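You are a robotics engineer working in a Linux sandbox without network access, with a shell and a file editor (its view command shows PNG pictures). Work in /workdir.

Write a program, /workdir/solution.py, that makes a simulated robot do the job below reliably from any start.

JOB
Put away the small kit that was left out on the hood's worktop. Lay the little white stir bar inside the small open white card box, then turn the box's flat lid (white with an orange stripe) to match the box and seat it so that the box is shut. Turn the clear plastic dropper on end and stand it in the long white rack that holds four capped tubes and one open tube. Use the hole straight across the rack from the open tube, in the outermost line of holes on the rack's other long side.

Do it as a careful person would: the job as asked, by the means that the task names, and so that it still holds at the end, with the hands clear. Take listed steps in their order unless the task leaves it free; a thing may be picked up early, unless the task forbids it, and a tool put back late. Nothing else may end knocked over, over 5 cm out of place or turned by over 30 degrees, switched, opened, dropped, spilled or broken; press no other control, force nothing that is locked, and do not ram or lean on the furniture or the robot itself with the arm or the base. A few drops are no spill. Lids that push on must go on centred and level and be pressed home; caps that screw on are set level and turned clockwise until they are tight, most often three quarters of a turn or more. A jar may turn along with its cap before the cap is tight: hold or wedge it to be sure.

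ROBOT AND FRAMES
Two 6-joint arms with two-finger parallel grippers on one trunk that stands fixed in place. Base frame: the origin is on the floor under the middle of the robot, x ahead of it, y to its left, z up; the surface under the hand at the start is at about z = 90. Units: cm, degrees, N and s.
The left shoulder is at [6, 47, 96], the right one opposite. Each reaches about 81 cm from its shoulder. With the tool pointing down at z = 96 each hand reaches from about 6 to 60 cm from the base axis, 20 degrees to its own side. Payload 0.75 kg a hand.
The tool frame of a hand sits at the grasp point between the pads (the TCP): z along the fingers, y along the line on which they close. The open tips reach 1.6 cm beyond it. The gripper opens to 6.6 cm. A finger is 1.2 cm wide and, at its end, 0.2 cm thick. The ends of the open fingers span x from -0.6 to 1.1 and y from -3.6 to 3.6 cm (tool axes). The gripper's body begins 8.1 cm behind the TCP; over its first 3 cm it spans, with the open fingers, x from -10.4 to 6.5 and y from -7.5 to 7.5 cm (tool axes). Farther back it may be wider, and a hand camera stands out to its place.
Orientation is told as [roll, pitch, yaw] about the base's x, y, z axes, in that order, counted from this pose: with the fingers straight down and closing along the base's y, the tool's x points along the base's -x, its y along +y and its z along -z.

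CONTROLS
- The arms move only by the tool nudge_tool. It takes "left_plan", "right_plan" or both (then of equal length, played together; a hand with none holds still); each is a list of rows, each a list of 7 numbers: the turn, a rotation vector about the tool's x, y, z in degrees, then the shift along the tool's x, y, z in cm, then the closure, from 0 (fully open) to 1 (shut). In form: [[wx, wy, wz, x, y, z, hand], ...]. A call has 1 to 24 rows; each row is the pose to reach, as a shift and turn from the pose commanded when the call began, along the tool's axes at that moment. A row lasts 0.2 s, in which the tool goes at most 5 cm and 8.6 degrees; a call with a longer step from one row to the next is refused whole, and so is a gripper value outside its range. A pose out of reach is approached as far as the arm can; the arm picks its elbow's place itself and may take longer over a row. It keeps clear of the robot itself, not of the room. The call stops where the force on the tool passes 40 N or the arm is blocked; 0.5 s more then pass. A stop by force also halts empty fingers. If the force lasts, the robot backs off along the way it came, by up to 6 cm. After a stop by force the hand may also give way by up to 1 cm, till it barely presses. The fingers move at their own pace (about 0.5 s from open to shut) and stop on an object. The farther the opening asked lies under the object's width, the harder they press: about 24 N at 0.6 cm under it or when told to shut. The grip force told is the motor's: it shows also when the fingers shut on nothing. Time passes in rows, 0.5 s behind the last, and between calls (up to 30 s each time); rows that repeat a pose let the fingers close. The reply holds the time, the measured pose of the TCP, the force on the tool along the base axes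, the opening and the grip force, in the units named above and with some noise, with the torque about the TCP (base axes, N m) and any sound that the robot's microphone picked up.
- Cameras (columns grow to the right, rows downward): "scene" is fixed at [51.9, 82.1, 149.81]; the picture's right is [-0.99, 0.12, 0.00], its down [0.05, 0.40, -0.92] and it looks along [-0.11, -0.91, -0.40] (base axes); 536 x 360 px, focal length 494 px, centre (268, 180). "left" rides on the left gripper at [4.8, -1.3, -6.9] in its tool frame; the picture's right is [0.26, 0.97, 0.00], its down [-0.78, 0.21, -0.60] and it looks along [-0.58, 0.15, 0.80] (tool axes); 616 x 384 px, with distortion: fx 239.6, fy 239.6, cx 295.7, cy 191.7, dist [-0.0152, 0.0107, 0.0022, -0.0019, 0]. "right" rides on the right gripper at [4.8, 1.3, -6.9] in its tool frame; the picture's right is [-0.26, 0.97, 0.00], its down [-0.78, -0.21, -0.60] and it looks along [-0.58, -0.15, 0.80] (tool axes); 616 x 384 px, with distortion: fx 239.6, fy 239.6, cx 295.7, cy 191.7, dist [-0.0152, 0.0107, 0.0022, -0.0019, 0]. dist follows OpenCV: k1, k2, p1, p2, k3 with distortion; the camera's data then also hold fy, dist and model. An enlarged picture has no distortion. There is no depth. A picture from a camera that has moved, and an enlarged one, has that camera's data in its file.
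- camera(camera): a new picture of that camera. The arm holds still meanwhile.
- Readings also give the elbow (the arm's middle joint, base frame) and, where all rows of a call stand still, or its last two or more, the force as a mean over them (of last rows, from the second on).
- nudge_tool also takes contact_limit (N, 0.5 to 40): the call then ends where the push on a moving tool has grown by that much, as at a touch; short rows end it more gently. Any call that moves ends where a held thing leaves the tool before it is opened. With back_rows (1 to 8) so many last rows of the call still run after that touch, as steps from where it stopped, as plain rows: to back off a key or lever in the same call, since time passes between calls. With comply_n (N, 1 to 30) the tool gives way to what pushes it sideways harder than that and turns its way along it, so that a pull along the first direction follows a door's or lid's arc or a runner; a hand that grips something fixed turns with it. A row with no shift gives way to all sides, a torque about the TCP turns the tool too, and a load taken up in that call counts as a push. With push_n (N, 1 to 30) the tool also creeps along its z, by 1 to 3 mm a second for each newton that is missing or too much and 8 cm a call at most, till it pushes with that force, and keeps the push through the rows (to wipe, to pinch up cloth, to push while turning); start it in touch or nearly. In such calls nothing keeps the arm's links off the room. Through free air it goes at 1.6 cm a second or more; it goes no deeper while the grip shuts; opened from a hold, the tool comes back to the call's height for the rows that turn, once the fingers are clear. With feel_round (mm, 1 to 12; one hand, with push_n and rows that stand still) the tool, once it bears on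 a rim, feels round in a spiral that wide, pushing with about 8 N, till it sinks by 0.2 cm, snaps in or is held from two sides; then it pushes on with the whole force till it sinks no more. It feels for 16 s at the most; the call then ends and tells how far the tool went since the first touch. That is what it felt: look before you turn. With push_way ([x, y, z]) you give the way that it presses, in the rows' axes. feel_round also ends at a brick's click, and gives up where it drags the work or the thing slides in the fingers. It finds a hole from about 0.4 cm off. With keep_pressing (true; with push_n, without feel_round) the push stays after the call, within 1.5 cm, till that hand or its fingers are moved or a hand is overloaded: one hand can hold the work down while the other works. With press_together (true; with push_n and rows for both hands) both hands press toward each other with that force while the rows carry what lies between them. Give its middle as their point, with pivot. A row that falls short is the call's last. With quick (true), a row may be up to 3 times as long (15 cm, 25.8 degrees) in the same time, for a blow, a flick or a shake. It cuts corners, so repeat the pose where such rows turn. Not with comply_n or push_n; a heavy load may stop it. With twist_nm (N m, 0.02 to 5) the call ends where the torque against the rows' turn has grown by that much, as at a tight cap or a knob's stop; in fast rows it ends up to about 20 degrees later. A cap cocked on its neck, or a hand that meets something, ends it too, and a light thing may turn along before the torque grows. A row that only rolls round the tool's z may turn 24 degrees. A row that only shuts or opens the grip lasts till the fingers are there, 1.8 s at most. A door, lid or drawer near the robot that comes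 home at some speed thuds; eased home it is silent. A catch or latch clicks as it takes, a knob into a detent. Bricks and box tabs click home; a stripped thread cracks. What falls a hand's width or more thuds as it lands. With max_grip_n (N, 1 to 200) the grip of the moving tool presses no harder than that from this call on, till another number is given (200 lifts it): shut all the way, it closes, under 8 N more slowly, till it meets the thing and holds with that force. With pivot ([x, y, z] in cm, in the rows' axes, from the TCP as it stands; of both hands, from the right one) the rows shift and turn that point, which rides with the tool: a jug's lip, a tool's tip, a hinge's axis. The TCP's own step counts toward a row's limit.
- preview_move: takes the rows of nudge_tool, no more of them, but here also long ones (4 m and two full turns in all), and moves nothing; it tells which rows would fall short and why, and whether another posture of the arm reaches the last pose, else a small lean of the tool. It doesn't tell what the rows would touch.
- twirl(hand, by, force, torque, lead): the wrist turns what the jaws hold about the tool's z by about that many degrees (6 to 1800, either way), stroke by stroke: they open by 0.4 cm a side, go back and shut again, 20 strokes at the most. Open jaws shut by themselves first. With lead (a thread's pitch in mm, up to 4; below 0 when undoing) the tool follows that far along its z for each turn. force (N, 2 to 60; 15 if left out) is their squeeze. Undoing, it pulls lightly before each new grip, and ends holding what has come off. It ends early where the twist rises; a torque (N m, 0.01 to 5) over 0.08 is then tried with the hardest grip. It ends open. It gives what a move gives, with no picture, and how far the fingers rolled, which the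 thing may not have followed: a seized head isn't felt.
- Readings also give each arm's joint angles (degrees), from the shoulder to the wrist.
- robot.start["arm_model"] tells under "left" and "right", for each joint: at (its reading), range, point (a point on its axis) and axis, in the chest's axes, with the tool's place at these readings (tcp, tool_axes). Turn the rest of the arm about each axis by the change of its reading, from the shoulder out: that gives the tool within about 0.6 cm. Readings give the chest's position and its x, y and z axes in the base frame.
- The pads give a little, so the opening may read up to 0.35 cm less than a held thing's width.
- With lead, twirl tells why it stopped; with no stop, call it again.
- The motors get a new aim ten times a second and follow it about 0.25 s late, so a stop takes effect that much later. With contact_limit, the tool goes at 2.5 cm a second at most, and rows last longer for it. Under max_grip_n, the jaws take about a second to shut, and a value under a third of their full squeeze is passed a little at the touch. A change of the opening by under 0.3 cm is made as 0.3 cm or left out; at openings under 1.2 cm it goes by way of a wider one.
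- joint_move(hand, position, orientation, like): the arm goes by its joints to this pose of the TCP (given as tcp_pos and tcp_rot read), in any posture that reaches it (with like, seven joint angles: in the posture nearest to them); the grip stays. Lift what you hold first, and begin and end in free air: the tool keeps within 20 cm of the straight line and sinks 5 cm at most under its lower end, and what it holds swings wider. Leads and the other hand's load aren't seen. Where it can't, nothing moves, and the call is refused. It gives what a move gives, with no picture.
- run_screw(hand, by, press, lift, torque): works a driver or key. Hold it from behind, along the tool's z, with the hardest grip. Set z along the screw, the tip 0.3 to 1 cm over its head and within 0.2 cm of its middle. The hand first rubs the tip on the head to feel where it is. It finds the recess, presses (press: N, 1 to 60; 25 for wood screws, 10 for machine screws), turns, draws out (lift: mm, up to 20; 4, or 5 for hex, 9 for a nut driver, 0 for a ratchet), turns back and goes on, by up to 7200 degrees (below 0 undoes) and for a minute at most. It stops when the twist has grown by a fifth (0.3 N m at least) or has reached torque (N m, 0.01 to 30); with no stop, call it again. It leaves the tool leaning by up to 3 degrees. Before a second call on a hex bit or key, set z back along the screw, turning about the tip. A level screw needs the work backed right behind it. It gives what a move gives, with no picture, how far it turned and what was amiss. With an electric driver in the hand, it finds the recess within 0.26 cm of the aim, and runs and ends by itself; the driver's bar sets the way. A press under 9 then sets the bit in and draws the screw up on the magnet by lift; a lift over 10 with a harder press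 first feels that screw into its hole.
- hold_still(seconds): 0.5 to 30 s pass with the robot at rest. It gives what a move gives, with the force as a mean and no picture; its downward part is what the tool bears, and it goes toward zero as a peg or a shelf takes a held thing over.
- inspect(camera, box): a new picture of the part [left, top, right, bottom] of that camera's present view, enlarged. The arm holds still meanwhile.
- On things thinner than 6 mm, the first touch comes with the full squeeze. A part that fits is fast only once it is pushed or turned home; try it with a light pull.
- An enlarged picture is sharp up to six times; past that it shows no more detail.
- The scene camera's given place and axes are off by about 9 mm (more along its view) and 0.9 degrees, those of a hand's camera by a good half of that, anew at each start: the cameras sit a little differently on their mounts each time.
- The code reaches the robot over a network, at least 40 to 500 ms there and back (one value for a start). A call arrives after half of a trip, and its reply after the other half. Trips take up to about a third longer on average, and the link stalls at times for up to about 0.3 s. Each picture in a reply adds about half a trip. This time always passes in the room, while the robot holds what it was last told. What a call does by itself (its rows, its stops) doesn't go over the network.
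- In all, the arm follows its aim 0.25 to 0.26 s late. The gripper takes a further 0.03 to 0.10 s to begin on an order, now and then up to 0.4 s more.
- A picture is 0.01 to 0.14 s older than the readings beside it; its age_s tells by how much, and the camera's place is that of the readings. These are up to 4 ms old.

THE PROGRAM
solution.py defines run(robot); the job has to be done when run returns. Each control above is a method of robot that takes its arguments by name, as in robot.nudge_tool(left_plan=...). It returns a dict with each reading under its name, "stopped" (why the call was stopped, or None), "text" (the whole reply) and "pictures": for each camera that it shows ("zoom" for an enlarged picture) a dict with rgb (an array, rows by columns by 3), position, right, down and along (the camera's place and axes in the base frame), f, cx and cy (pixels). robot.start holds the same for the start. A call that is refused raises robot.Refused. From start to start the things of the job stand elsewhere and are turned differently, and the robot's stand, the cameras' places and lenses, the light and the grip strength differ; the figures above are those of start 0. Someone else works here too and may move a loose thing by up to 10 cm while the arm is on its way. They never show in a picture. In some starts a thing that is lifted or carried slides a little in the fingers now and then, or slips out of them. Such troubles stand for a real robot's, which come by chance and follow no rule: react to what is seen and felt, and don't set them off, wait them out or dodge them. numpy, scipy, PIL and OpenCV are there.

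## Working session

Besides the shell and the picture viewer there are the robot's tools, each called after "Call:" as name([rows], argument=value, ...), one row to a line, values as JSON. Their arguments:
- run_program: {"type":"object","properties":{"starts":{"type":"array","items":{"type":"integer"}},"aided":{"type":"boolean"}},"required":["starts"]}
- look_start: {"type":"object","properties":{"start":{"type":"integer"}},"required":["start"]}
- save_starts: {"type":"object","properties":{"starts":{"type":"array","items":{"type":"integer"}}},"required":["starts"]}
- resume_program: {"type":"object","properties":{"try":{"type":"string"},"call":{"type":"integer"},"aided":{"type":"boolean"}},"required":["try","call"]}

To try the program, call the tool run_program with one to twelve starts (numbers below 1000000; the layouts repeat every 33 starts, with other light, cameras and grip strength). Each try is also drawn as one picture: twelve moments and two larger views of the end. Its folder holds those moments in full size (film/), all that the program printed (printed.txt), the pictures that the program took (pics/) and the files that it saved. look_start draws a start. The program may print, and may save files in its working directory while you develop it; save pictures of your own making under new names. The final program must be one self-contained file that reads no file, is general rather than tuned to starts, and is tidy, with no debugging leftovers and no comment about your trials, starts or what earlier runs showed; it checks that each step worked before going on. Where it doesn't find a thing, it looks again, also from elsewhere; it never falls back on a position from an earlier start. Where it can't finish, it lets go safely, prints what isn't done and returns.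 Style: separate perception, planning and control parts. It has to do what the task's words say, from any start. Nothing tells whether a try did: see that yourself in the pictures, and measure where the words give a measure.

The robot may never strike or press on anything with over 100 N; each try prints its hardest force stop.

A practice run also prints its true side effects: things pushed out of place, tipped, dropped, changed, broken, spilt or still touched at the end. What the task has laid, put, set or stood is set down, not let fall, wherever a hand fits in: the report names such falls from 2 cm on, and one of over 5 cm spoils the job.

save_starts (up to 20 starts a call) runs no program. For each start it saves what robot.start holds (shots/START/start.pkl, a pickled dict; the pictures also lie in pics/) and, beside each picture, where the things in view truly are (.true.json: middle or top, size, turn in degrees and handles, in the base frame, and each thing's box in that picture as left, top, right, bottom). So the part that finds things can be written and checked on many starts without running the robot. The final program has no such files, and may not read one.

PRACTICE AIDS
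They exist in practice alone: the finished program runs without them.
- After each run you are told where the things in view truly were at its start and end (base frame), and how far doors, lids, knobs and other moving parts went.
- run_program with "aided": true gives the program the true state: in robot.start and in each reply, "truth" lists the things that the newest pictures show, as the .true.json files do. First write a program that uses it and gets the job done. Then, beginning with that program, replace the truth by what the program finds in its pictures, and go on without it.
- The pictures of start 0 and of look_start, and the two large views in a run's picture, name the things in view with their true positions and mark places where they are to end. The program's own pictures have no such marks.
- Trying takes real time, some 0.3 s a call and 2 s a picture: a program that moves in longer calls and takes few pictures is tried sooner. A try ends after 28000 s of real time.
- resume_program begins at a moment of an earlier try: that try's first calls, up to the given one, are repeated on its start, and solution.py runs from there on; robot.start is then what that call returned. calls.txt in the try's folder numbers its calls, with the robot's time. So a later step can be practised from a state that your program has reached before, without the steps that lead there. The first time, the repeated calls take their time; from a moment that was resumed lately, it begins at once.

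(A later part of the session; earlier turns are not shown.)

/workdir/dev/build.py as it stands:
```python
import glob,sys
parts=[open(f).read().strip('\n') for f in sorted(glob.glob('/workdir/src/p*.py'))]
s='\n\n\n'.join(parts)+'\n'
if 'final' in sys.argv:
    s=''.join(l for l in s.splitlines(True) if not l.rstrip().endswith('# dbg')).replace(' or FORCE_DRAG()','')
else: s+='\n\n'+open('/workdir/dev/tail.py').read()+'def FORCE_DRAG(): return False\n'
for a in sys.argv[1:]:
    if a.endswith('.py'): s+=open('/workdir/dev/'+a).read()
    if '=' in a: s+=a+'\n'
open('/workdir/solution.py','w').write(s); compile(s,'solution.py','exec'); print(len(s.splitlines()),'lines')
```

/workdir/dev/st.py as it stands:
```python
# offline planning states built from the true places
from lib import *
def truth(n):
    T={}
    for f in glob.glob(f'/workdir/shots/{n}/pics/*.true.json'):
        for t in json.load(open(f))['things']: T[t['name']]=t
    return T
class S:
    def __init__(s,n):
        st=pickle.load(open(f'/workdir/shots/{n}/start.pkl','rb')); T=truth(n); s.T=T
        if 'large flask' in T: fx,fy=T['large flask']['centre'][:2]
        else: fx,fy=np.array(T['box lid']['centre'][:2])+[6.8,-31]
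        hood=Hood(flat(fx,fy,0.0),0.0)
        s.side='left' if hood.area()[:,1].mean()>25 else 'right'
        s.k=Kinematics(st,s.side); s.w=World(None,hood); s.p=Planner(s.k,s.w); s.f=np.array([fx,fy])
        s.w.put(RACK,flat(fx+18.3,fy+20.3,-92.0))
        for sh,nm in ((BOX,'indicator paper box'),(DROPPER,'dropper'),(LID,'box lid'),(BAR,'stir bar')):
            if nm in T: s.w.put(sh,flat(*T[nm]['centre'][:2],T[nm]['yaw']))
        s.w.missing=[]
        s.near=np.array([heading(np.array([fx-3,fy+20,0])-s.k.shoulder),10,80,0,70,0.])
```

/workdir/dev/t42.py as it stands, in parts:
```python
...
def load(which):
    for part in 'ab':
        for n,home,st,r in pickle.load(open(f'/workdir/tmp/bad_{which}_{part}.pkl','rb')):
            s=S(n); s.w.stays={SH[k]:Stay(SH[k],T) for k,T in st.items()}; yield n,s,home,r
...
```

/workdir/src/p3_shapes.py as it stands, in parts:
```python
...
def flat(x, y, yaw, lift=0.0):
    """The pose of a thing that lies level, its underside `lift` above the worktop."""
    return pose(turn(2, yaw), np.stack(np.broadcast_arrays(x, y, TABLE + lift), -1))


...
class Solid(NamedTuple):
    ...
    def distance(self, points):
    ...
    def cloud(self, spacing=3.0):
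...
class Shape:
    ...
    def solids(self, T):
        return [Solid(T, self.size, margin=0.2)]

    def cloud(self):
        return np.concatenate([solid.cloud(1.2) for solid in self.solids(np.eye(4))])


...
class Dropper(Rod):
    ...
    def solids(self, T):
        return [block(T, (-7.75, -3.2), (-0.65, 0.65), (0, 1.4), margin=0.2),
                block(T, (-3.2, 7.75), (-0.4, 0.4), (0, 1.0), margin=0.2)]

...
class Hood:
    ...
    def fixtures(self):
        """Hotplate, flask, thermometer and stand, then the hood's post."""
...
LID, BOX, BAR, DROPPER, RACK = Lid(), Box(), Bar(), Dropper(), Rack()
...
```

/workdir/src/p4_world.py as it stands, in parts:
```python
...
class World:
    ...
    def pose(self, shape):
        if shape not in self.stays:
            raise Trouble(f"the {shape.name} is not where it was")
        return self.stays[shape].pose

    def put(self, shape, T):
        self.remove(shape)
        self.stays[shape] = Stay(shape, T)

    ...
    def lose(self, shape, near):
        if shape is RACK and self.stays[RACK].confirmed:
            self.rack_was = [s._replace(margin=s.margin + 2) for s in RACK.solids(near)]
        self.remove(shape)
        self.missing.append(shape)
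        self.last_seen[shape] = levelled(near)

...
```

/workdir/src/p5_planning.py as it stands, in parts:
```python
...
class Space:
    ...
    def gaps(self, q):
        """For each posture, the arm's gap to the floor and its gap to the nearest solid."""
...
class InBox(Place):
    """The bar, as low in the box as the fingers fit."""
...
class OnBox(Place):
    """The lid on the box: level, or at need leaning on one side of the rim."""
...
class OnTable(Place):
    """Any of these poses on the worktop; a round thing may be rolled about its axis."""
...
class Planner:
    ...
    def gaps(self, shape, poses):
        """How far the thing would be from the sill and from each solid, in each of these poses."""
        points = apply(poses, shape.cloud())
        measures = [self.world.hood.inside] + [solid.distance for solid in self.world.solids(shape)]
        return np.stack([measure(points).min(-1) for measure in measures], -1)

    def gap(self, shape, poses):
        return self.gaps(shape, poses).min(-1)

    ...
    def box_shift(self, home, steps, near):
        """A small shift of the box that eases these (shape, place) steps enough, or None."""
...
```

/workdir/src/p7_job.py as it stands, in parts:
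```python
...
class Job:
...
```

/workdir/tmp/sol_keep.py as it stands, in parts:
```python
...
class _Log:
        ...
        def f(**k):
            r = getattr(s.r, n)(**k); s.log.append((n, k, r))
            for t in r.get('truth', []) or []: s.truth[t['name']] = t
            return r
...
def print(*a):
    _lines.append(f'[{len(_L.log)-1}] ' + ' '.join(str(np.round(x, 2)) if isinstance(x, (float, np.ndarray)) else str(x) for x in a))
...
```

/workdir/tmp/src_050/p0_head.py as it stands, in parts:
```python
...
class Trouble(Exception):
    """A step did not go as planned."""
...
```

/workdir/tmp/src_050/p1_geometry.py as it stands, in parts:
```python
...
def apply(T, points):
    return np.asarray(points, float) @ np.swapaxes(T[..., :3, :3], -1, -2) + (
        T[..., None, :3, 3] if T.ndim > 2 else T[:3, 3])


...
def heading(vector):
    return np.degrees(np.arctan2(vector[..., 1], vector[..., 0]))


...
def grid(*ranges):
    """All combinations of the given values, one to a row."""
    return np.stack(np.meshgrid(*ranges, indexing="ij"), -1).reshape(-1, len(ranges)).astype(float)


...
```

View /tmp/z.png

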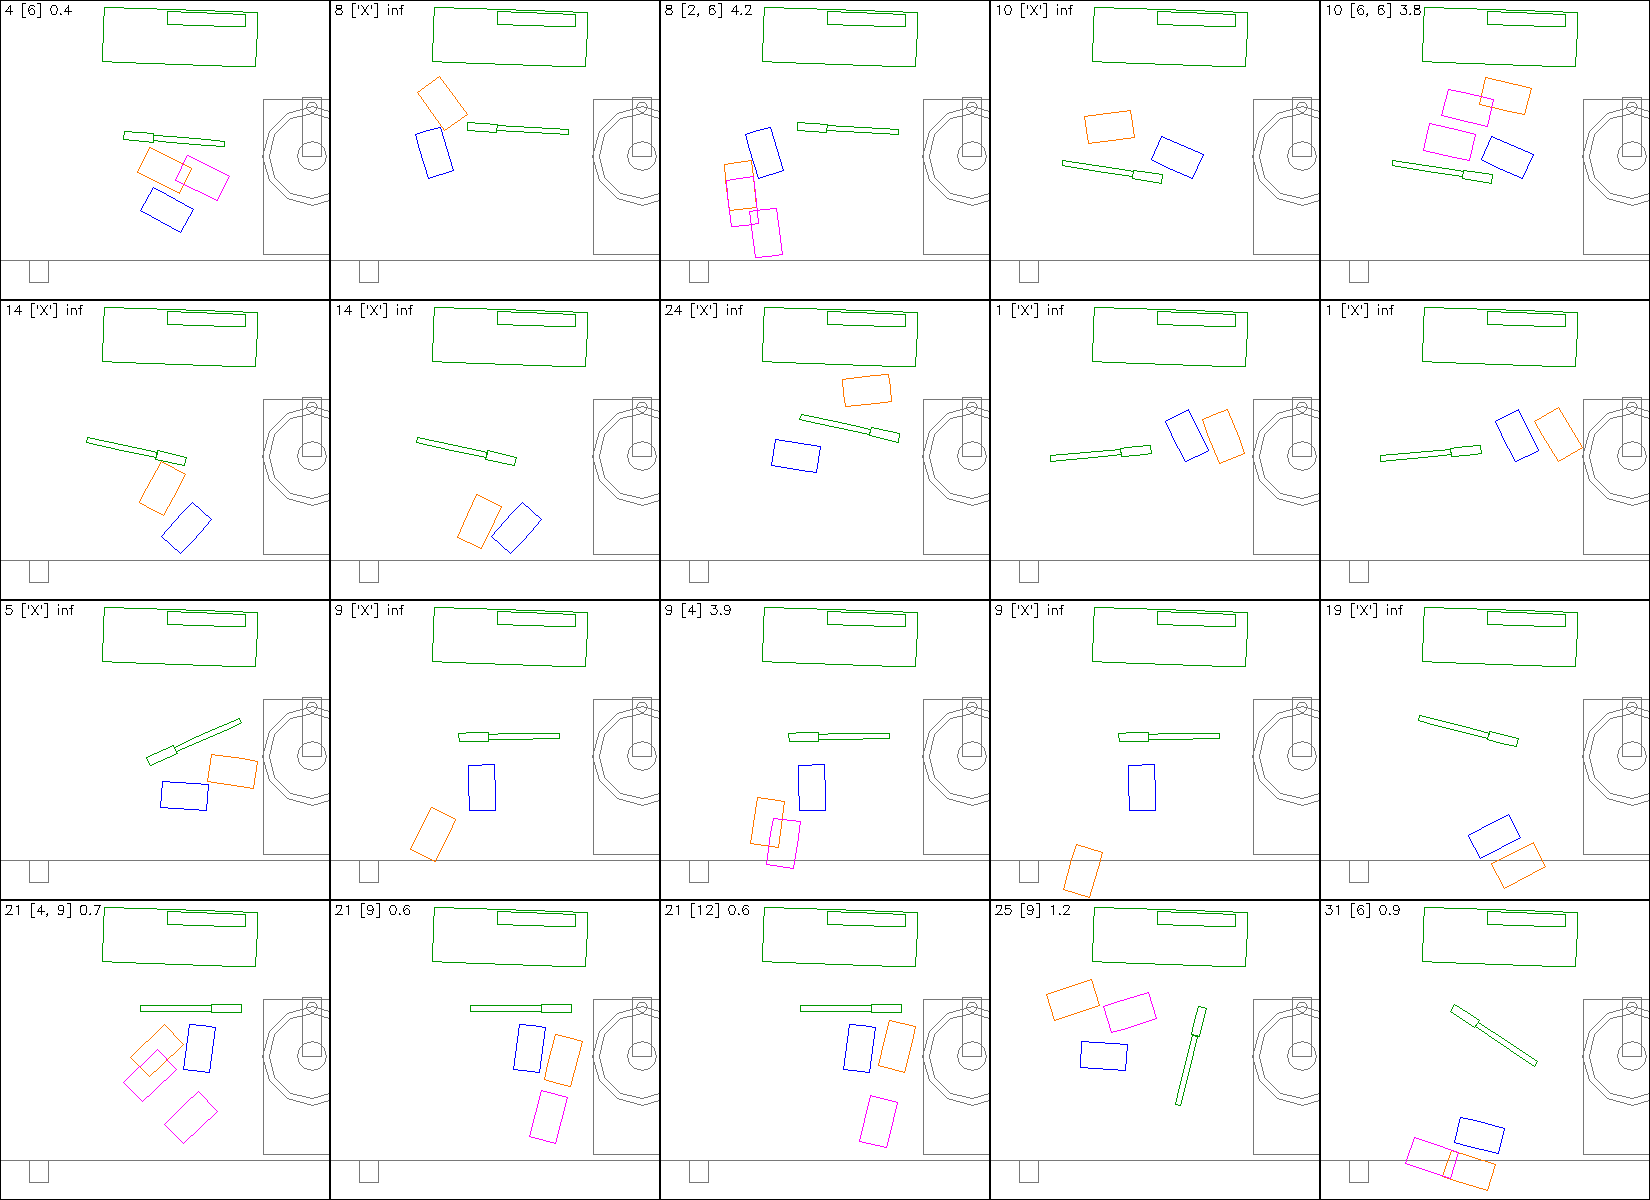

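```bash
cd /workdir/dev; export OMP_NUM_THREADS=1 OPENBLAS_NUM_THREADS=1; time ( timeout 560 python t41.py bar a 10 > ../tmp/ba.txt & timeout 560 python t41.py bar b 10 > ../tmp/bb.txt; wait ); cat ../tmp/ba.txt ../tmp/bb.txt
```

```text
0 pick False press True [-2.7 10.7] -5
0 pick False press True [-0.7 11.8] 26
0 pick False press True [-0.6 10.5] 16
2 pick False press True [-7.1 22.2] 62
8 pick False press True [ 7.4 27.8] 62
10 pick False press True [-1.2 14.3] -5
12 pick False press True [ 2.4 28.3] -22
12 pick False press True [-6.8 25. ] 52
16 pick False press True [ 3.  18.9] 67
22 pick False press True [ 0.7 17.9] 47
26 pick False press True [1.2 9.2] 31
bar Counter({'direct': 129, 'pick False press True': 11})
1 pick False press True [ 3.  12.1] 7
3 pick False press True [ 3.1 27. ] -38
13 pick False press True [-10.5  30.3] -83
17 pick False press True [ 1.4 11.3] 61
17 pick False press True [-2.2  8.5] -10
19 pick False press True [-15.1  19.7] -71
27 pick False press True [-9.6 18.2] 11
27 pick False press True [-4.  25.1] -45
29 pick False press False [ 3.4 23.3] -81
bar Counter({'direct': 151, 'pick False press True': 8, 'pick False press False': 1})
real	1m44.120s
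user	3m3.924s
sys	0m6.929s
```

```bash
cd /workdir; cat > dev/t44.py <<'E'
from t42 import *
ims=[]
for i,(n,s,home,r) in enumerate(load('bar')):
    if i%2!=int(sys.argv[1]): continue
    p,w=s.p,s.w; t=time.time()
    b=p.box_shift(home,[(BAR,InBox()),(LID,OnBox())],s.near)
    pts=apply(w.pose(BAR),BAR.cloud())
    print(n,'shift',b is not None,{sh.name:round(min((x.distance(pts)+x.margin).min() for x in sh.solids(t_.pose)),1) for sh,t_ in w.stays.items() if sh in (BOX,LID,DROPPER)},'plate',round((w.hood.fixtures()[0].distance(pts)+0.8).min(),1),round(time.time()-t),flush=True)
E
cd dev; export OMP_NUM_THREADS=1 OPENBLAS_NUM_THREADS=1; time ( timeout 400 python t44.py 0 > ../tmp/ba.txt & timeout 400 python t44.py 1 > ../tmp/bb.txt; wait ); cat ../tmp/ba.txt ../tmp/bb.txt; cd ..; python dev/build.py
```

```text
0 shift True {'dropper': np.float64(7.0), 'lid': np.float64(16.0), 'box': np.float64(1.3)} plate 2.5 14
0 shift True {'dropper': np.float64(5.3), 'lid': np.float64(16.9), 'box': np.float64(2.2)} plate 2.0 16
8 shift False {'dropper': np.float64(1.0), 'lid': np.float64(10.9), 'box': np.float64(3.7)} plate 18.4 5
12 shift True {'dropper': np.float64(0.2), 'lid': np.float64(5.2), 'box': np.float64(2.1)} plate 19.7 9
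16 shift True {'dropper': np.float64(1.3), 'lid': np.float64(10.4), 'box': np.float64(0.3)} plate 9.4 21
26 shift False {'dropper': np.float64(13.3), 'lid': np.float64(18.3), 'box': np.float64(2.3)} plate 0.3 34
3 shift True {'dropper': np.float64(4.7), 'lid': np.float64(6.0), 'box': np.float64(0.4)} plate 17.9 4
17 shift True {'dropper': np.float64(3.2), 'lid': np.float64(15.7), 'box': np.float64(0.3)} plate 1.9 23
19 shift True {'dropper': np.float64(15.3), 'lid': np.float64(8.5), 'box': np.float64(0.2)} plate 10.3 14
27 shift True {'dropper': np.float64(6.6), 'lid': np.float64(0.6), 'box': np.float64(1.4)} plate 15.9 9
0 shift True {'dropper': np.float64(4.6), 'lid': np.float64(15.4), 'box': np.float64(1.3)} plate 3.0 13
2 shift True {'dropper': np.float64(7.0), 'lid': np.float64(3.2), 'box': np.float64(0.1)} plate 12.8 4
10 shift True {'dropper': np.float64(6.5), 'lid': np.float64(12.6), 'box': np.float64(0.6)} plate 6.1 5
12 shift True {'dropper': np.float64(9.8), 'lid': np.float64(0.6), 'box': np.float64(0.2)} plate 15.7 8
22 shift False {'dropper': np.float64(0.8), 'lid': np.float64(10.1), 'box': np.float64(5.4)} plate 8.7 24
1 shift True {'dropper': np.float64(10.8), 'lid': np.float64(16.1), 'box': np.float64(2.0)} plate 3.8 12
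13 shift False {'dropper': np.float64(9.8), 'lid': np.float64(0.8), 'box': np.float64(0.4)} plate 20.8 1
17 shift False {'dropper': np.float64(8.3), 'lid': np.float64(18.1), 'box': np.float64(3.6)} plate 0.2 31
27 shift True {'dropper': np.float64(10.1), 'lid': np.float64(8.3), 'box': np.float64(0.2)} plate 9.8 8
29 shift True {'dropper': np.float64(1.2), 'lid': np.float64(7.7), 'box': np.float64(0.6)} plate 13.8 14
2562 lines
real	2m29.307s
user	4m22.421s
sys	0m4.465s
```

Call:
run_program(starts=[121], aided=true)

```text
start 121: the program ran to its end; ended at 519 s after 266 calls; force stops 0; side effects: none; picture: runs/055_start121/film.png
truly, at the start (base frame, cm): stir bar middle [40.6, 1.8, 90.5], turned -60.0 degrees; indicator paper box middle [40.4, -5.8, 91.3], turned 93.0 degrees; dropper middle [47.9, 5.2, 90.7], turned 63.0 degrees; sample rack front hole top [60.2, -1.5, 90.5], turned -92.0 degrees; heat knob middle [32.9, -16.5, 96.6], turned to 0.0 degrees (shut 0.0, open 270.0); large flask middle [44.8, -21.0, 110.1], turned -104.0 degrees; thermometer middle [44.8, -21.4, 116.6], turned -135.0 degrees; stir knob middle [32.9, -26.0, 96.6], turned to 90.0 degrees (shut 0.0, open 270.0); box lid middle [38.0, 10.0, 90.1], turned -90.0 degrees; rubber stopper middle [61.0, 32.0, 103.7], turned -60.0 degrees; hotplate stirrer middle [41.3, -21.2, 115.0], turned -90.0 degrees; small flask middle [61.0, 32.0, 96.8], turned -60.0 degrees; tube cap middle [65.9, -3.6, 99.9], turned -120.0 degrees; sample rack middle [63.1, -0.7, 92.6], turned -92.0 degrees; blank tube middle [65.9, -1.7, 94.5], turned -90.0 degrees; tube cap middle [65.8, -5.5, 99.9], turned -105.0 degrees
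truly, at the end (base frame, cm): stir bar middle [37.7, -7.4, 90.9], turned 113.0 degrees; indicator paper box middle [37.7, -7.5, 91.3], turned 113.0 degrees; dropper middle [59.7, -0.8, 98.3], turned -103.0 degrees; sample rack front hole top [60.2, -1.3, 90.5], turned -92.0 degrees; stir knob middle [32.9, -26.0, 96.6], turned to 90.0 degrees (shut 0.0, open 270.0); funnel clamp middle [38.7, -62.1, 111.0], turned -131.0 degrees; heat knob middle [32.9, -16.5, 96.6], turned to 0.0 degrees (shut 0.0, open 270.0); funnel adaptor middle [41.2, -59.3, 107.9], turned -131.0 degrees; stand clamp jaw middle [42.7, -57.4, 110.9], turned to 0.3 degrees (shut 0.0, open 55.0); hotplate power switch middle [39.9, -29.2, 92.9], turned to 11.0 degrees (shut -11.0, open 11.0); filter funnel middle [41.5, -58.7, 118.7], turned -104.0 degrees; large flask middle [44.8, -21.0, 110.1], turned -104.0 degrees; thermometer middle [44.8, -21.4, 116.6], turned -135.0 degrees; filter flask middle [41.9, -58.6, 99.6], turned -131.0 degrees; hotplate stirrer middle [41.3, -21.2, 115.0], turned -90.0 degrees; retort stand middle [42.9, -56.5, 121.0], turned -90.0 degrees
truly, parts that move: heat knob turns from 0 (shut) to 270 (open) degrees: 0 at the start, 0 to 0 on the way, 0 at the end; stir knob turns from 0 (shut) to 270 (open) degrees: 90 at the start, 90 to 90 on the way, 90 at the end; stand clamp jaw turns from 0 (shut) to 55 (open) degrees: 0.3 at the start, 0.3 to 0.3 on the way, 0.3 at the end; hotplate power switch turns from -11 (shut) to 11 (open) degrees: 11 at the start, 11 to 11 on the way, 11 at the end
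[154] Trying again: a move was cut short (stopped in row 7 (right hand): the held thing left the tool; the commanded pose is now the measured one). cpu 118s calls 267
```

```bash
cd /workdir; grep -nE "Trying|fallen|Drag|world\.(put|lose) lid|pressed|> pick" runs/055_start121/trace.txt | cut -c1-150; cat > dev/exp_sillid.py <<'E'
# ---- stress test: the lid is first laid on the sill or tight beside the box, and then counts as lost
_done=[]
_sd=Job.set_down
def _sd2(job,place,there=False):
    if isinstance(place,OnBox) and len(_done)<2:
        w=job.world; f=w.hood.pose[:2,3]; rng=np.random.default_rng(int(abs(w.pose(BOX)[0,3])*100)+len(_done)); b=w.pose(BOX)
        if not _done:
            x0=rng.uniform(-17.2,-14.3); spots=flat(*grid([f[0]+x0],f[1]+np.arange(12,34,1.0),np.arange(0,360,15)).T)
            costs=0.3*abs(spots[:,1,3]-b[1,3])+rng.uniform(0,3,len(spots))
        else:
            spots=flat(*grid(b[0,3]+np.arange(-8,8.1,0.5),b[1,3]+np.arange(-8,8.1,0.5),heading(b[:,0])+np.array([-15,0,15,165,180,195])).T)
            g=job.planner.gap(LID,spots); spots=spots[(g>0.3)&(g<1.4)]; costs=rng.uniform(0,3,len(spots))
        ok=job.planner.gaps(LID,spots)[:,1:].min(1)>0.3; _done.append(1)
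        pl=OnTable(LID,spots[ok],costs[ok]); job.put(pl); T=w.pose(LID); w.lose(LID,T)
        raise Trouble('INJECTED lid at %s yaw %.0f, box %s'%((T[:2,3]-f).round(1),heading(T[:,0]),(T-b)[:2,3].round(1)))
    return _sd(job,place,there)
Job.set_down=_sd2
Job.stand_dropper=lambda job:None
E
python dev/build.py exp_sillid.py
```

```text
9:[18]   world.put lid [37.54  8.48 90.  ] -90.0
29:[35] > pick box OnTable
45:[69] > pick stir bar InBox
67:[126] > pick lid OnBox
81:[154] Trying again: a move was cut short (stopped in row 7 (right hand): the held thing left the tool; the commanded pose is now the measured one).
82:[154]   world.lose lid
85:[164] fallen 0.85 [40.94  5.26 90.04] 1.34
86:[164]   world.put lid [40.94  5.26 90.  ] -88.48
87:[164] > pick lid OnBox
106:[200] pressed [-0.05 -0.05  0.   -0.33  0.37 -0.16] True
108:[203]   world.put lid [39.33 -8.19 92.7 ] 111.8
109:[204] > pick dropper InRack
2580 lines
```

Call:
run_program(starts=[22,2,4,14,20,31,21,15], aided=true)

```text
start 22: the program ran to its end; ended at 571 s after 266 calls; force stops 0; side effects: none; picture: runs/056_start22/film.png
truly, at the start (base frame, cm): stir bar middle [40.6, 1.8, 90.5], turned -60.0 degrees; indicator paper box middle [40.4, -5.8, 91.3], turned 93.0 degrees; dropper middle [47.9, 5.2, 90.7], turned 63.0 degrees; sample rack front hole top [60.2, -1.5, 90.5], turned -92.0 degrees; heat knob middle [32.9, -16.5, 96.6], turned to 0.0 degrees (shut 0.0, open 270.0); rubber stopper middle [61.0, 32.0, 103.7], turned -60.0 degrees; stir knob middle [32.9, -26.0, 96.6], turned to 90.0 degrees (shut 0.0, open 270.0); large flask middle [44.8, -21.0, 110.1], turned -104.0 degrees; thermometer middle [44.8, -21.4, 116.6], turned -135.0 degrees; hotplate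 stirrer middle [41.3, -21.2, 115.0], turned -90.0 degrees; small flask middle [61.0, 32.0, 96.8], turned -60.0 degrees; box lid middle [38.0, 10.0, 90.1], turned -90.0 degrees; mixer switch middle [65.1, 42.6, 92.9], turned to -11.0 degrees (shut -11.0, open 11.0); mixer cup middle [72.0, 45.0, 100.0], slid to -0.0 (shut 0.0, open 0.4); tube cap middle [65.9, -3.6, 99.9], turned -120.0 degrees; sample rack middle [63.1, -0.7, 92.6], turned -92.0 degrees
truly, at the end (base frame, cm): indicator paper box middle [37.3, -7.6, 91.3], turned 114.0 degrees; dropper middle [47.9, 5.2, 90.7], turned 63.0 degrees; sample rack front hole top [60.2, -1.5, 90.5], turned -92.0 degrees; stir knob middle [32.9, -26.0, 96.6], turned to 90.0 degrees (shut 0.0, open 270.0); heat knob middle [32.9, -16.5, 96.6], turned to 0.0 degrees (shut 0.0, open 270.0); hotplate power switch middle [39.9, -29.3, 92.9], turned to 11.0 degrees (shut -11.0, open 11.0); large flask middle [44.8, -21.0, 110.1], turned -104.0 degrees; thermometer middle [44.8, -21.4, 116.6], turned -135.0 degrees; hotplate stirrer middle [41.3, -21.2, 115.0], turned -90.0 degrees; box lid middle [37.3, -7.6, 92.9], turned -67.0 degrees
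truly, parts that move: heat knob turns from 0 (shut) to 270 (open) degrees: 0 at the start, 0 to 0 on the way, 0 at the end; stir knob turns from 0 (shut) to 270 (open) degrees: 90 at the start, 90 to 90 on the way, 90 at the end; mixer switch turns from -11 (shut) to 11 (open) degrees: -11 at the start, -11 to -11 on the way, -11 at the end; mixer cup slides from 0 (shut) to 4 (open) mm: -0 at the start, -0 to -0 on the way, -0 at the end; hotplate power switch turns from -11 (shut) to 11 (open) degrees: 11 at the start, 11 to 11 on the way, 11 at the end
[147] Trying again: the hand was held up on its way down.
[176] Trying again: a move was cut short (stopped in row 22 (right hand): the held thing left the tool; the commanded pose is now the measured one).
[218] Trying again: INJECTED lid at [-11.   20.7] yaw 128, box [-3.5  7.5]. cpu 133s calls 267

start 2: the program ran to its end; ended at 287 s after 108 calls; force stops 0; side effects: none; picture: runs/056_start2/film.png
truly, at the start (base frame, cm): stir bar middle [42.5, -24.3, 90.5], turned 31.0 degrees; indicator paper box middle [33.3, -12.7, 91.4], turned 163.0 degrees; dropper middle [48.0, -13.3, 90.7], turned 56.0 degrees; sample rack front hole top [60.2, -16.5, 90.5], turned -92.0 degrees; heat knob middle [32.9, -31.5, 96.6], turned to 0.0 degrees (shut 0.0, open 270.0); large flask middle [44.8, -36.0, 110.1], turned -104.0 degrees; stir knob middle [32.9, -41.0, 96.6], turned to 90.0 degrees (shut 0.0, open 270.0); hotplate stirrer middle [41.3, -36.2, 115.0], turned -90.0 degrees; box lid middle [38.0, -5.0, 90.1], turned -90.0 degrees; small beaker middle [60.0, 41.0, 93.6], turned -125.0 degrees; teaspoon middle [58.5, 60.5, 90.7], turned -84.0 degrees; battery balance tare key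 middle [65.1, 49.1, 93.6], slid to -0.0 (shut 0.0, open 0.2); tube cap middle [65.7, -24.3, 99.9], turned -115.0 degrees; tube cap middle [65.8, -22.4, 99.9], turned -70.0 degrees; tube cap middle [65.8, -20.5, 99.9], turned -105.0 degrees; tube cap middle [65.9, -18.6, 99.9], turned -120.0 degrees
truly, at the end (base frame, cm): stir bar middle [42.5, -24.3, 90.5], turned 31.0 degrees; indicator paper box middle [36.8, -17.3, 91.3], turned 150.0 degrees; dropper middle [48.0, -13.3, 90.7], turned 56.0 degrees; sample rack front hole top [60.2, -16.5, 90.5], turned -92.0 degrees; stir knob middle [32.9, -41.0, 96.6], turned to 90.0 degrees (shut 0.0, open 270.0); large flask middle [44.8, -36.0, 110.1], turned -104.0 degrees; hotplate stirrer middle [41.3, -36.2, 115.0], turned -90.0 degrees; funnel adaptor middle [41.2, -74.3, 107.9], turned -131.0 degrees
truly, parts that move: heat knob turns from 0 (shut) to 270 (open) degrees: 0 at the start, 0 to 0 on the way, 0 at the end; stir knob turns from 0 (shut) to 270 (open) degrees: 90 at the start, 90 to 90 on the way, 90 at the end; battery balance tare key slides from 0 (shut) to 2 (open) mm: -0 at the start, -0 to -0 on the way, -0 at the end; hotplate power switch turns from -11 (shut) to 11 (open) degrees: 11 at the start, 11 to 11 on the way, 11 at the end; mixer switch turns from -11 (shut) to 11 (open) degrees: -11 at the start, -11 to -11 on the way, -11 at the end
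[74] Trying again: the stir bar was not found.
[106] Giving up, as the stir bar was not found. Not done: laying the stir bar in the box, shutting the box with its lid, standing the dropper in the r cpu 45s calls 109

start 4: the program ran to its end; ended at 442 s after 239 calls; force stops 0; side effects: none; picture: runs/056_start4/film.png
truly, at the start (base frame, cm): stir bar middle [47.1, -18.7, 90.5], turned 174.0 degrees; indicator paper box middle [46.5, -8.7, 91.3], turned 61.0 degrees; dropper middle [57.3, -9.8, 90.7], turned -95.0 degrees; sample rack front hole top [70.2, -11.5, 90.5], turned -92.0 degrees; heat knob middle [42.9, -26.5, 96.6], turned to 0.0 degrees (shut 0.0, open 270.0); stir knob middle [42.9, -36.0, 96.6], turned to 90.0 degrees (shut 0.0, open 270.0); large flask middle [54.8, -31.0, 110.1], turned -104.0 degrees; thermometer middle [54.8, -31.4, 116.6], turned -135.0 degrees; box lid middle [48.0, 0.0, 90.1], turned -90.0 degrees; hotplate stirrer middle [51.3, -31.2, 115.0], turned -90.0 degrees
truly, at the end (base frame, cm): indicator paper box middle [46.7, -8.6, 91.3], turned 61.0 degrees; dropper middle [57.3, -9.8, 90.7], turned -95.0 degrees; sample rack front hole top [70.2, -11.5, 90.5], turned -92.0 degrees; stir knob middle [42.9, -36.0, 96.6], turned to 90.0 degrees (shut 0.0, open 270.0); heat knob middle [42.9, -26.5, 96.6], turned to 0.0 degrees (shut 0.0, open 270.0); large flask middle [54.8, -31.0, 110.1], turned -104.0 degrees; thermometer middle [54.8, -31.4, 116.6], turned -135.0 degrees; hotplate stirrer middle [51.3, -31.2, 115.0], turned -90.0 degrees
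truly, parts that move: heat knob turns from 0 (shut) to 270 (open) degrees: 0 at the start, 0 to 0 on the way, 0 at the end; stir knob turns from 0 (shut) to 270 (open) degrees: 90 at the start, 90 to 90 on the way, 90 at the end; stand clamp jaw turns from 0 (shut) to 55 (open) degrees: 0.3 at the start, 0.3 to 0.3 on the way, 0.3 at the end; stand clamp thumb screw turns from 0 (shut) to 720 (open) degrees: 0 at the start, 0 to 0 on the way, 0 at the end
[124] Trying again: INJECTED lid at [-16.7  22. ] yaw -30, box [-8.1 -0.3].
[176] Trying again: INJECTED lid at [-4.  15.8] yaw -134, box [ 4.5 -6.5]. cpu 54s calls 240

start 14: the program ran to its end; ended at 594 s after 272 calls; force stops 0; side effects: none; picture: runs/056_start14/film.png
truly, at the start (base frame, cm): stir bar middle [42.6, -10.4, 90.5], turned 34.0 degrees; indicator paper box middle [33.7, -1.7, 91.4], turned 138.0 degrees; dropper middle [45.6, 6.0, 90.7], turned 78.0 degrees; sample rack front hole top [60.2, -1.5, 90.5], turned -92.0 degrees; funnel clamp middle [38.7, -62.1, 111.0], turned -131.0 degrees; funnel adaptor middle [41.2, -59.3, 107.9], turned -131.0 degrees; filter funnel middle [41.5, -58.8, 118.7], turned -104.0 degrees; filter flask middle [41.9, -58.6, 99.6], turned -131.0 degrees; spare hose middle [33.0, -76.2, 89.1]; box lid middle [38.0, 10.0, 90.1], turned -90.0 degrees; pliers middle [37.4, -84.0, 90.7], turned 178.0 degrees; rubber stopper middle [61.0, 32.0, 103.7], turned -60.0 degrees; retort stand middle [42.9, -56.5, 121.0], turned -90.0 degrees; pliers handle middle [36.3, -86.8, 90.6], turned to 0.0 degrees (shut 0.0, open 24.0); small flask middle [61.0, 32.0, 96.8], turned -60.0 degrees; spout cap middle [51.5, -91.4, 103.2], turned -172.0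 degrees
truly, at the end (base frame, cm): indicator paper box middle [37.4, -1.7, 91.3], turned 138.0 degrees; dropper middle [45.6, 6.0, 90.7], turned 78.0 degrees; sample rack front hole top [60.2, -1.5, 90.5], turned -92.0 degrees; stir knob middle [32.9, -26.0, 96.6], turned to 90.0 degrees (shut 0.0, open 270.0); heat knob middle [32.9, -16.5, 96.6], turned to 0.0 degrees (shut 0.0, open 270.0); hotplate power switch middle [39.9, -29.3, 92.9], turned to 11.0 degrees (shut -11.0, open 11.0); funnel clamp middle [38.7, -62.1, 111.0], turned -131.0 degrees; funnel adaptor middle [41.2, -59.3, 107.9], turned -131.0 degrees; stand clamp jaw middle [42.7, -57.4, 110.9], turned to 0.3 degrees (shut 0.0, open 55.0); filter funnel middle [41.5, -58.8, 118.7], turned -104.0 degrees; thermometer middle [44.8, -21.4, 116.6], turned -130.0 degrees; large flask middle [45.1, -20.9, 110.1], turned -103.0 degrees; filter flask middle [41.9, -58.6, 99.6], turned -131.0 degrees; hotplate stirrer middle [41.3, -21.2, 115.0], turned -90.0 degrees; retort stand middle [42.9, -56.5, 121.0], turned -90.0 degrees
truly, parts that move: pliers handle turns from 0 (shut) to 24 (open) degrees: 0 at the start, 0 to 0 on the way, 0 at the end; cold water valve turns from 0 (shut) to 180 (open) degrees: 180 at the start, 180 to 180 on the way, 180 at the end; heat knob turns from 0 (shut) to 270 (open) degrees: 0 at the start, 0 to 0 on the way, 0 at the end; stir knob turns from 0 (shut) to 270 (open) degrees: 90 at the start, 90 to 90 on the way, 90 at the end; hotplate power switch turns from -11 (shut) to 11 (open) degrees: 11 at the start, 11 to 11 on the way, 11 at the end; stand clamp jaw turns from 0 (shut) to 55 (open) degrees: 0.3 at the start, 0.3 to 0.3 on the way, 0.3 at the end
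[125] Trying again: INJECTED lid at [-14.6  14. ] yaw 150, box [-3.2 -5.6].
[133] Drag [ 3.83  1.14 -1.19]
[212] Trying again: INJECTED lid at [-11.3  12.7] yaw 138, box [-3.5 -7. ]. cpu 77s calls 273

start 20: the program ran to its end; ended at 391 s after 218 calls; force stops 0; side effects: none; picture: runs/056_start20/film.png
truly, at the start (base frame, cm): stir bar middle [46.7, -19.6, 90.5], turned -65.0 degrees; indicator paper box middle [40.6, -12.5, 91.3], turned 178.0 degrees; dropper middle [51.9, -16.2, 90.7], turned -76.0 degrees; sample rack front hole top [65.2, -16.5, 90.5], turned -92.0 degrees; heat knob middle [37.9, -31.5, 96.6], turned to 0.0 degrees (shut 0.0, open 270.0); large flask middle [49.8, -36.0, 110.1], turned -104.0 degrees; stir knob middle [37.9, -41.0, 96.6], turned to 90.0 degrees (shut 0.0, open 270.0); thermometer middle [49.8, -36.4, 116.6], turned -135.0 degrees; hotplate stirrer middle [46.3, -36.2, 115.0], turned -90.0 degrees; box lid middle [43.0, -5.0, 90.1], turned -90.0 degrees; small beaker middle [65.0, 41.0, 93.6], turned -125.0 degrees; teaspoon middle [63.5, 60.5, 90.7], turned -84.0 degrees; battery balance tare key middle [70.1, 49.1, 93.6], slid to -0.0 (shut 0.0, open 0.2); rubber stopper middle [66.0, 17.0, 103.7], turned -60.0 degrees; medium beaker middle [68.0, 73.0, 94.8], turned -62.0 degrees; mixer cup middle [77.0, 30.0, 100.0], slid to -0.0 (shut 0.0, open 0.4)
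truly, at the end (base frame, cm): indicator paper box middle [40.6, -12.3, 91.3], turned 178.0 degrees; dropper middle [51.9, -16.2, 90.7], turned -76.0 degrees; sample rack front hole top [65.2, -16.5, 90.5], turned -92.0 degrees; stir knob middle [37.9, -41.0, 96.6], turned to 90.0 degrees (shut 0.0, open 270.0); heat knob middle [37.9, -31.5, 96.6], turned to 0.0 degrees (shut 0.0, open 270.0); large flask middle [49.8, -36.0, 110.1], turned -104.0 degrees; thermometer middle [49.8, -36.4, 116.6], turned -135.0 degrees; hotplate stirrer middle [46.3, -36.2, 115.0], turned -90.0 degrees; box lid middle [40.6, -12.3, 92.9], turned 179.0 degrees
truly, parts that move: heat knob turns from 0 (shut) to 270 (open) degrees: 0 at the start, 0 to 0 on the way, 0 at the end; stir knob turns from 0 (shut) to 270 (open) degrees: 90 at the start, 90 to 90 on the way, 90 at the end; battery balance tare key slides from 0 (shut) to 2 (open) mm: -0 at the start, -0 to -0 on the way, -0 at the end; mixer cup slides from 0 (shut) to 4 (open) mm: -0 at the start, -0 to -0 on the way, -0 at the end
[126] Trying again: INJECTED lid at [-16.  19.] yaw 180, box [-6.6 -4.7].
[167] Trying again: INJECTED lid at [-11.3  31.7] yaw 179, box [-2.  8.]. cpu 55s calls 219

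start 31: the program ran to its end; ended at 465 s after 247 calls; force stops 0; side effects: none; picture: runs/056_start31/film.png
truly, at the start (base frame, cm): stir bar middle [34.1, -9.0, 90.5], turned 164.0 degrees; indicator paper box middle [32.6, 6.1, 91.4], turned 76.0 degrees; dropper middle [47.9, 0.2, 90.7], turned -124.0 degrees; sample rack front hole top [60.2, -1.5, 90.5], turned -92.0 degrees; heat knob middle [32.9, -16.5, 96.6], turned to 0.0 degrees (shut 0.0, open 270.0); large flask middle [44.8, -21.0, 110.1], turned -104.0 degrees; thermometer middle [44.8, -21.4, 116.6], turned -135.0 degrees; stir knob middle [32.9, -26.0, 96.6], turned to 90.0 degrees (shut 0.0, open 270.0); box lid middle [38.0, 10.0, 90.1], turned -90.0 degrees; hotplate stirrer middle [41.3, -21.2, 115.0], turned -90.0 degrees; tube cap middle [65.7, -9.3, 99.9], turned -115.0 degrees; tube cap middle [65.8, -7.4, 99.9], turned -70.0 degrees; tube cap middle [65.8, -5.5, 99.9], turned -105.0 degrees; tube cap middle [65.9, -3.6, 99.9], turned -120.0 degrees; sample tube middle [65.7, -9.3, 95.3], turned -115.0 degrees; sample tube middle [65.8, -7.4, 95.3], turned -70.0 degrees
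truly, at the end (base frame, cm): stir bar middle [32.8, 2.6, 90.9], turned -103.0 degrees; indicator paper box middle [32.8, 2.7, 91.3], turned 77.0 degrees; dropper middle [47.9, 0.2, 90.7], turned -124.0 degrees; sample rack front hole top [60.2, -1.5, 90.5], turned -92.0 degrees; stir knob middle [32.9, -26.0, 96.6], turned to 90.0 degrees (shut 0.0, open 270.0); heat knob middle [32.9, -16.5, 96.6], turned to 0.0 degrees (shut 0.0, open 270.0); funnel adaptor middle [41.2, -59.3, 107.9], turned -131.0 degrees; large flask middle [44.8, -21.0, 110.1], turned -104.0 degrees; thermometer middle [44.8, -21.4, 116.6], turned -135.0 degrees; hotplate stirrer middle [41.3, -21.2, 115.0], turned -90.0 degrees; filter flask middle [41.9, -58.6, 99.6], turned -131.0 degrees; retort stand middle [42.9, -56.5, 121.0], turned -90.0 degrees; box lid middle [32.8, 2.7, 92.9], turned -105.0 degrees
truly, parts that move: heat knob turns from 0 (shut) to 270 (open) degrees: 0 at the start, 0 to 0 on the way, 0 at the end; stir knob turns from 0 (shut) to 270 (open) degrees: 90 at the start, 90 to 90 on the way, 90 at the end; hotplate power switch turns from -11 (shut) to 11 (open) degrees: 11 at the start, 11 to 11 on the way, 11 at the end
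[152] Trying again: INJECTED lid at [-16.  30.] yaw -150, box [-3.4  6.4].
[191] Trying again: INJECTED lid at [-9.6 31.2] yaw -104, box [3.  7.5]. cpu 59s calls 248

start 21: the program ran to its end; ended at 802 s after 353 calls; force stops 0; side effects: none; picture: runs/056_start21/film.png
truly, at the start (base frame, cm): stir bar middle [41.4, -15.2, 90.5], turned -55.0 degrees; indicator paper box middle [56.0, -13.7, 91.3], turned -7.0 degrees; dropper middle [62.1, -12.4, 90.7], turned 90.0 degrees; sample rack front hole top [70.2, -11.5, 90.5], turned -92.0 degrees; heat knob middle [42.9, -26.5, 96.6], turned to 0.0 degrees (shut 0.0, open 270.0); stir knob middle [42.9, -36.0, 96.6], turned to 90.0 degrees (shut 0.0, open 270.0); large flask middle [54.8, -31.0, 110.1], turned -104.0 degrees; hotplate stirrer middle [51.3, -31.2, 115.0], turned -90.0 degrees; box lid middle [48.0, 0.0, 90.1], turned -90.0 degrees; small beaker middle [70.0, 46.0, 93.6], turned -125.0 degrees; teaspoon middle [68.5, 65.5, 90.7], turned -84.0 degrees; battery balance tare key middle [75.1, 54.1, 93.6], slid to -0.0 (shut 0.0, open 0.2); rubber stopper middle [71.0, 22.0, 103.7], turned -60.0 degrees; mixer switch middle [75.1, 32.6, 92.9], turned to -11.0 degrees (shut -11.0, open 11.0); small flask middle [71.0, 22.0, 96.8], turned -60.0 degrees
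truly, at the end (base frame, cm): stir bar middle [56.2, -11.6, 90.9], turned -31.0 degrees; indicator paper box middle [56.4, -11.6, 91.3], turned -11.0 degrees; dropper middle [62.1, -12.4, 90.7], turned 90.0 degrees; sample rack front hole top [70.2, -11.5, 90.5], turned -92.0 degrees; stir knob middle [42.9, -36.0, 96.6], turned to 90.0 degrees (shut 0.0, open 270.0); heat knob middle [42.9, -26.5, 96.6], turned to 0.0 degrees (shut 0.0, open 270.0); hotplate power switch middle [49.9, -39.2, 92.9], turned to 11.0 degrees (shut -11.0, open 11.0); large flask middle [54.8, -31.0, 110.1], turned -104.0 degrees; hotplate stirrer middle [51.3, -31.2, 115.0], turned -90.0 degrees
truly, parts that move: heat knob turns from 0 (shut) to 270 (open) degrees: 0 at the start, 0 to 0 on the way, 0 at the end; stir knob turns from 0 (shut) to 270 (open) degrees: 90 at the start, 90 to 90 on the way, 90 at the end; battery balance tare key slides from 0 (shut) to 2 (open) mm: -0 at the start, -0 to -0 on the way, -0 at the end; mixer switch turns from -11 (shut) to 11 (open) degrees: -11 at the start, -11 to -11 on the way, -11 at the end; hotplate power switch turns from -11 (shut) to 11 (open) degrees: 11 at the start, 11 to 11 on the way, 11 at the end
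 box [-15.7  -1.5].
[169] Trying again: INJECTED lid at [-7.  21.5] yaw 173, box [-8.  4.].
[204] Trying again: a move was cut short (stopped in row 5 (right hand): the held thing left the tool; the commanded pose is now the measured one).
[213] Drag [-5.95  0.76 -1.05]
[241] Trying again: no grip takes the lid to its place.
[243] Drag [-5.98 -0.54 -1.44]
[271] Trying again: no grip takes the lid to its place.
[283] Trying again: no grip takes the lid to its place.
[285] Drag [-1.07 -2.26 -1.12] cpu 89s calls 354

start 15: the program ran to its end; ended at 483 s after 241 calls; force stops 0; side effects: none; picture: runs/056_start15/film.png
truly, at the start (base frame, cm): stir bar middle [47.0, -15.8, 90.5], turned -29.0 degrees; indicator paper box middle [41.8, -9.0, 91.3], turned -149.0 degrees; dropper middle [55.5, -10.4, 90.7], turned -81.0 degrees; sample rack front hole top [65.2, -11.5, 90.5], turned -92.0 degrees; heat knob middle [37.9, -26.5, 96.6], turned to 0.0 degrees (shut 0.0, open 270.0); large flask middle [49.8, -31.0, 110.1], turned -104.0 degrees; stir knob middle [37.9, -36.0, 96.6], turned to 90.0 degrees (shut 0.0, open 270.0); thermometer middle [49.8, -31.4, 116.6], turned -135.0 degrees; hotplate stirrer middle [46.3, -31.2, 115.0], turned -90.0 degrees; box lid middle [43.0, 0.0, 90.1], turned -90.0 degrees; small beaker middle [65.0, 46.0, 93.6], turned -125.0 degrees; teaspoon middle [63.5, 65.5, 90.7], turned -84.0 degrees; battery balance tare key middle [70.1, 54.1, 93.6], slid to -0.0 (shut 0.0, open 0.2); rubber stopper middle [66.0, 22.0, 103.7], turned -60.0 degrees; mixer switch middle [70.1, 32.6, 92.9], turned to -11.0 degrees (shut -11.0, open 11.0); small flask middle [66.0, 22.0, 96.8], turned -60.0 degrees
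truly, at the end (base frame, cm): indicator paper box middle [41.9, -8.9, 91.3], turned -150.0 degrees; dropper middle [55.5, -10.4, 90.7], turned -81.0 degrees; sample rack front hole top [65.2, -11.5, 90.5], turned -92.0 degrees; stir knob middle [37.9, -36.0, 96.6], turned to 90.0 degrees (shut 0.0, open 270.0); heat knob middle [37.9, -26.5, 96.6], turned to 0.0 degrees (shut 0.0, open 270.0); hotplate power switch middle [44.9, -39.2, 92.9], turned to 11.0 degrees (shut -11.0, open 11.0); large flask middle [49.8, -31.0, 110.1], turned -104.0 degrees; thermometer middle [49.8, -31.4, 116.6], turned -135.0 degrees; hotplate stirrer middle [46.3, -31.2, 115.0], turned -90.0 degrees
truly, parts that move: heat knob turns from 0 (shut) to 270 (open) degrees: 0 at the start, 0 to 0 on the way, 0 at the end; stir knob turns from 0 (shut) to 270 (open) degrees: 90 at the start, 90 to 90 on the way, 90 at the end; battery balance tare key slides from 0 (shut) to 2 (open) mm: -0 at the start, -0 to -0 on the way, -0 at the end; mixer switch turns from -11 (shut) to 11 (open) degrees: -11 at the start, -11 to -11 on the way, -11 at the end; hotplate power switch turns from -11 (shut) to 11 (open) degrees: 11 at the start, 11 to 11 on the way, 11 at the end
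[126] Trying again: INJECTED lid at [-15.2  22. ] yaw 120, box [-7.4 -0.5].
[173] Trying again: INJECTED lid at [-11.3  30.5] yaw -165, box [-3.5  8. ].
[180] Drag [ 0.66 -2.41 -0.15] cpu 57s calls 242
```

```bash
cd /workdir; cp tmp/solution_050.py solution.py; cut -c1-140 runs/056_start2/trace.txt | head -70; python - <<'E'
import pickle,numpy as np
L=pickle.load(open('runs/056_start14/log.pkl','rb')); last=None
for i,(n,k,r) in enumerate(L):
    for t in r.get('truth',[]) or []:
        if t['name']=='large flask' and t['centre']!=last: last=t['centre']; print('flask',i,n,last)
E
sed -n '/\[12[0-9]\]/,$p' runs/056_start14/trace.txt | cut -c1-130 | head -70
```

```text
[2] > fold
[2] travel 2
[3] travel 2
[5] travel 2
[7] travel 2
[11] travel 2
[14] travel 2
[16] travel 4
[19]   world.put lid [37.96 -5.54 90.  ] -88.0
[19]   world.put rack [ 63.33 -15.6   90.  ] -92.0
[19]   world.put box [ 33.63 -12.69  90.  ] 162.0
[19]   world.put dropper [ 44.26 -20.5   90.  ] 62.2
[19]   world.put stir bar [ 30.27 -24.59  90.  ] 90.0
[19] > study rack
[19] travel 3
[23]   observe rack True missing []
[23] > study rack
[23] travel 2
[27]   observe rack True missing []
[27] > study dropper
[27] travel 2
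[29]   world.put dropper [ 44.18 -20.5   90.  ] 62.69
[30]   observe dropper True missing []
[30] > study lid
[30] travel 2
[33]   observe lid True missing []
[33] > study box
[33] travel 2
[36]   observe box True missing []
[36] > pick stir bar InBox
[37] travel 2
[40]   world.lose stir bar
[40]   observe stir bar False missing ['stir bar']
[41]   world.lose box
[41]   observe box False missing ['stir bar', 'box']
[41] travel 3
[44] travel 2
[46]   world.put box [ 37.26 -17.21  90.  ] 150.0
[46] travel 2
[48]   world.put dropper [ 44.71 -19.23  90.  ] 67.02
[48] travel 2
[52] travel 2
[54] travel 2
[56] travel 2
[58] travel 2
[60] travel 2
[62] travel 2
[64]   world.put dropper [ 43.73 -20.16  90.  ] 57.13
[64] travel 2
[67] travel 2
[69]   world.put dropper [ 43.87 -19.81  90.  ] 56.2
[69] travel 2
[71] travel 2
[74] Trying again: the stir bar was not found.
[76] travel 2
[78] travel 2
[81] travel 2
[83] travel 2
[86]   world.put dropper [ 44.23 -19.72  90.  ] 59.18
[86] travel 3
[89] travel 3
[92]   world.put dropper [ 44.68 -18.58  90.  ] 59.41
[92] travel 2
[94] travel 2
[97] travel 2
[99]   world.put dropper [ 43.48 -20.58  90.  ] 58.32
[99] travel 2
[101] travel 2
[104] travel 2
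[106] Giving up, as the stir bar was not found. Not done: laying the stir bar in the box, shutting the box with its lid, standing the droppe
flask 6 nudge_tool [45.1, -20.9, 110.1]
[121] touch 0.16 [ 0.   -0.12 -0.16 -0.23 -0.04 -0.22]
[122] > let_go OnTable ndarray
[124]   world.put lid [30.86 -7.42 90.  ] 150.0
[125]   world.lose lid
[125] Trying again: INJECTED lid at [-14.6  14. ] yaw 150, box [-3.2 -5.6].
[127] travel 2
[131] travel 2
[133] fallen 0.75 [29.17 -9.59 91.36] 9.25
[133]   world.put lid [29.17 -9.59 91.36] -28.4
[133] Drag [ 3.83  1.14 -1.19]
[134] travel 2
[135]   world.lose lid
[143] wiped [ 0.3  -0.21 -0.08 -0.54  0.23 -0.4 ]
[145] travel 2
[149] travel 2
[152] fallen 0.79 [33.   -6.39 90.  ] 2.73
[152]   world.put lid [33.   -6.39 90.  ] 148.59
[152] > pick box OnTable
[152] travel 2
[154]   world.put box [34.13 -1.73 90.  ] 141.29
[155]   observe box True missing []
[156] travel 2
[159]   observe box True missing []
[163] touch 0.0 [ 0.    0.05  0.1   0.19 -0.22 -0.02]
[164] width 0.21
[165] > set_down OnTable bool
[165] travel low
[168] above [ 0.05 -0.   -0.5   0.23 -0.21  0.13]
[172] touch -0.03 [-0.03 -0.11  0.03 -0.3   0.41 -0.28]
[173] > let_go OnTable ndarray
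[175]   world.put box [37.62 -1.85 90.  ] 137.7
[176] > study box
[176] travel 2
[181]   observe box True missing []
[181] > pick lid OnBox
[181] travel 3
[183]   world.put lid [32.93 -6.47 90.  ] 145.52
[184]   observe lid True missing []
[186]   observe box True missing []
[187] travel 2
[190]   observe lid True missing []
[198] touch 0.19 [-0.04 -0.05 -0.19  0.04  0.24 -0.14]
[199] width 4.13
[201] held [-0.01 -0.03  0.03  0.41  0.58 -0.49] [12.15 11.07 11.07 11.07 11.15]
[201] > set_down OnTable bool
[201] travel low
[203] held [-0.02 -0.    0.    0.14 -0.5  -0.07] [10.57  9.53  9.11  9.13  9.56]
[205] above [ 0.06 -0.03 -0.56  0.07 -0.34 -0.32]
[208] touch 0.15 [ 0.04 -0.06 -0.15 -0.27 -0.03  0.07]
[209] > let_go OnTable ndarray
[211]   world.put lid [34.17 -8.74 90.  ] 137.88
[212]   world.lose lid
[212] Trying again: INJECTED lid at [-11.3  12.7] yaw 138, box [-3.5 -7. ].
[214] travel 2
[217] travel 2
[219] fallen 0.84 [34.12 -8.57 90.03] 2.15
[219]   world.put lid [34.12 -8.57 90.  ] 137.81
[219] > pick lid OnBox
[219] travel 3
[222]   observe lid True missing []
[224]   observe box False missing []
[224] > study box
[224] travel 2
[229]   observe box True missing []
[230] travel 2
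[235]   observe lid True missing []
[244] touch 0.11 [-0.12 -0.1  -0.11 -0.25  0.36 -0.08]
[245] width 4.13
[247] held [-0.06 -0.02  0.06 -0.42 -0.63 -0.31] [14.31 13.3  13.3  10.66 13.13]
[247] > set_down OnBox bool
```

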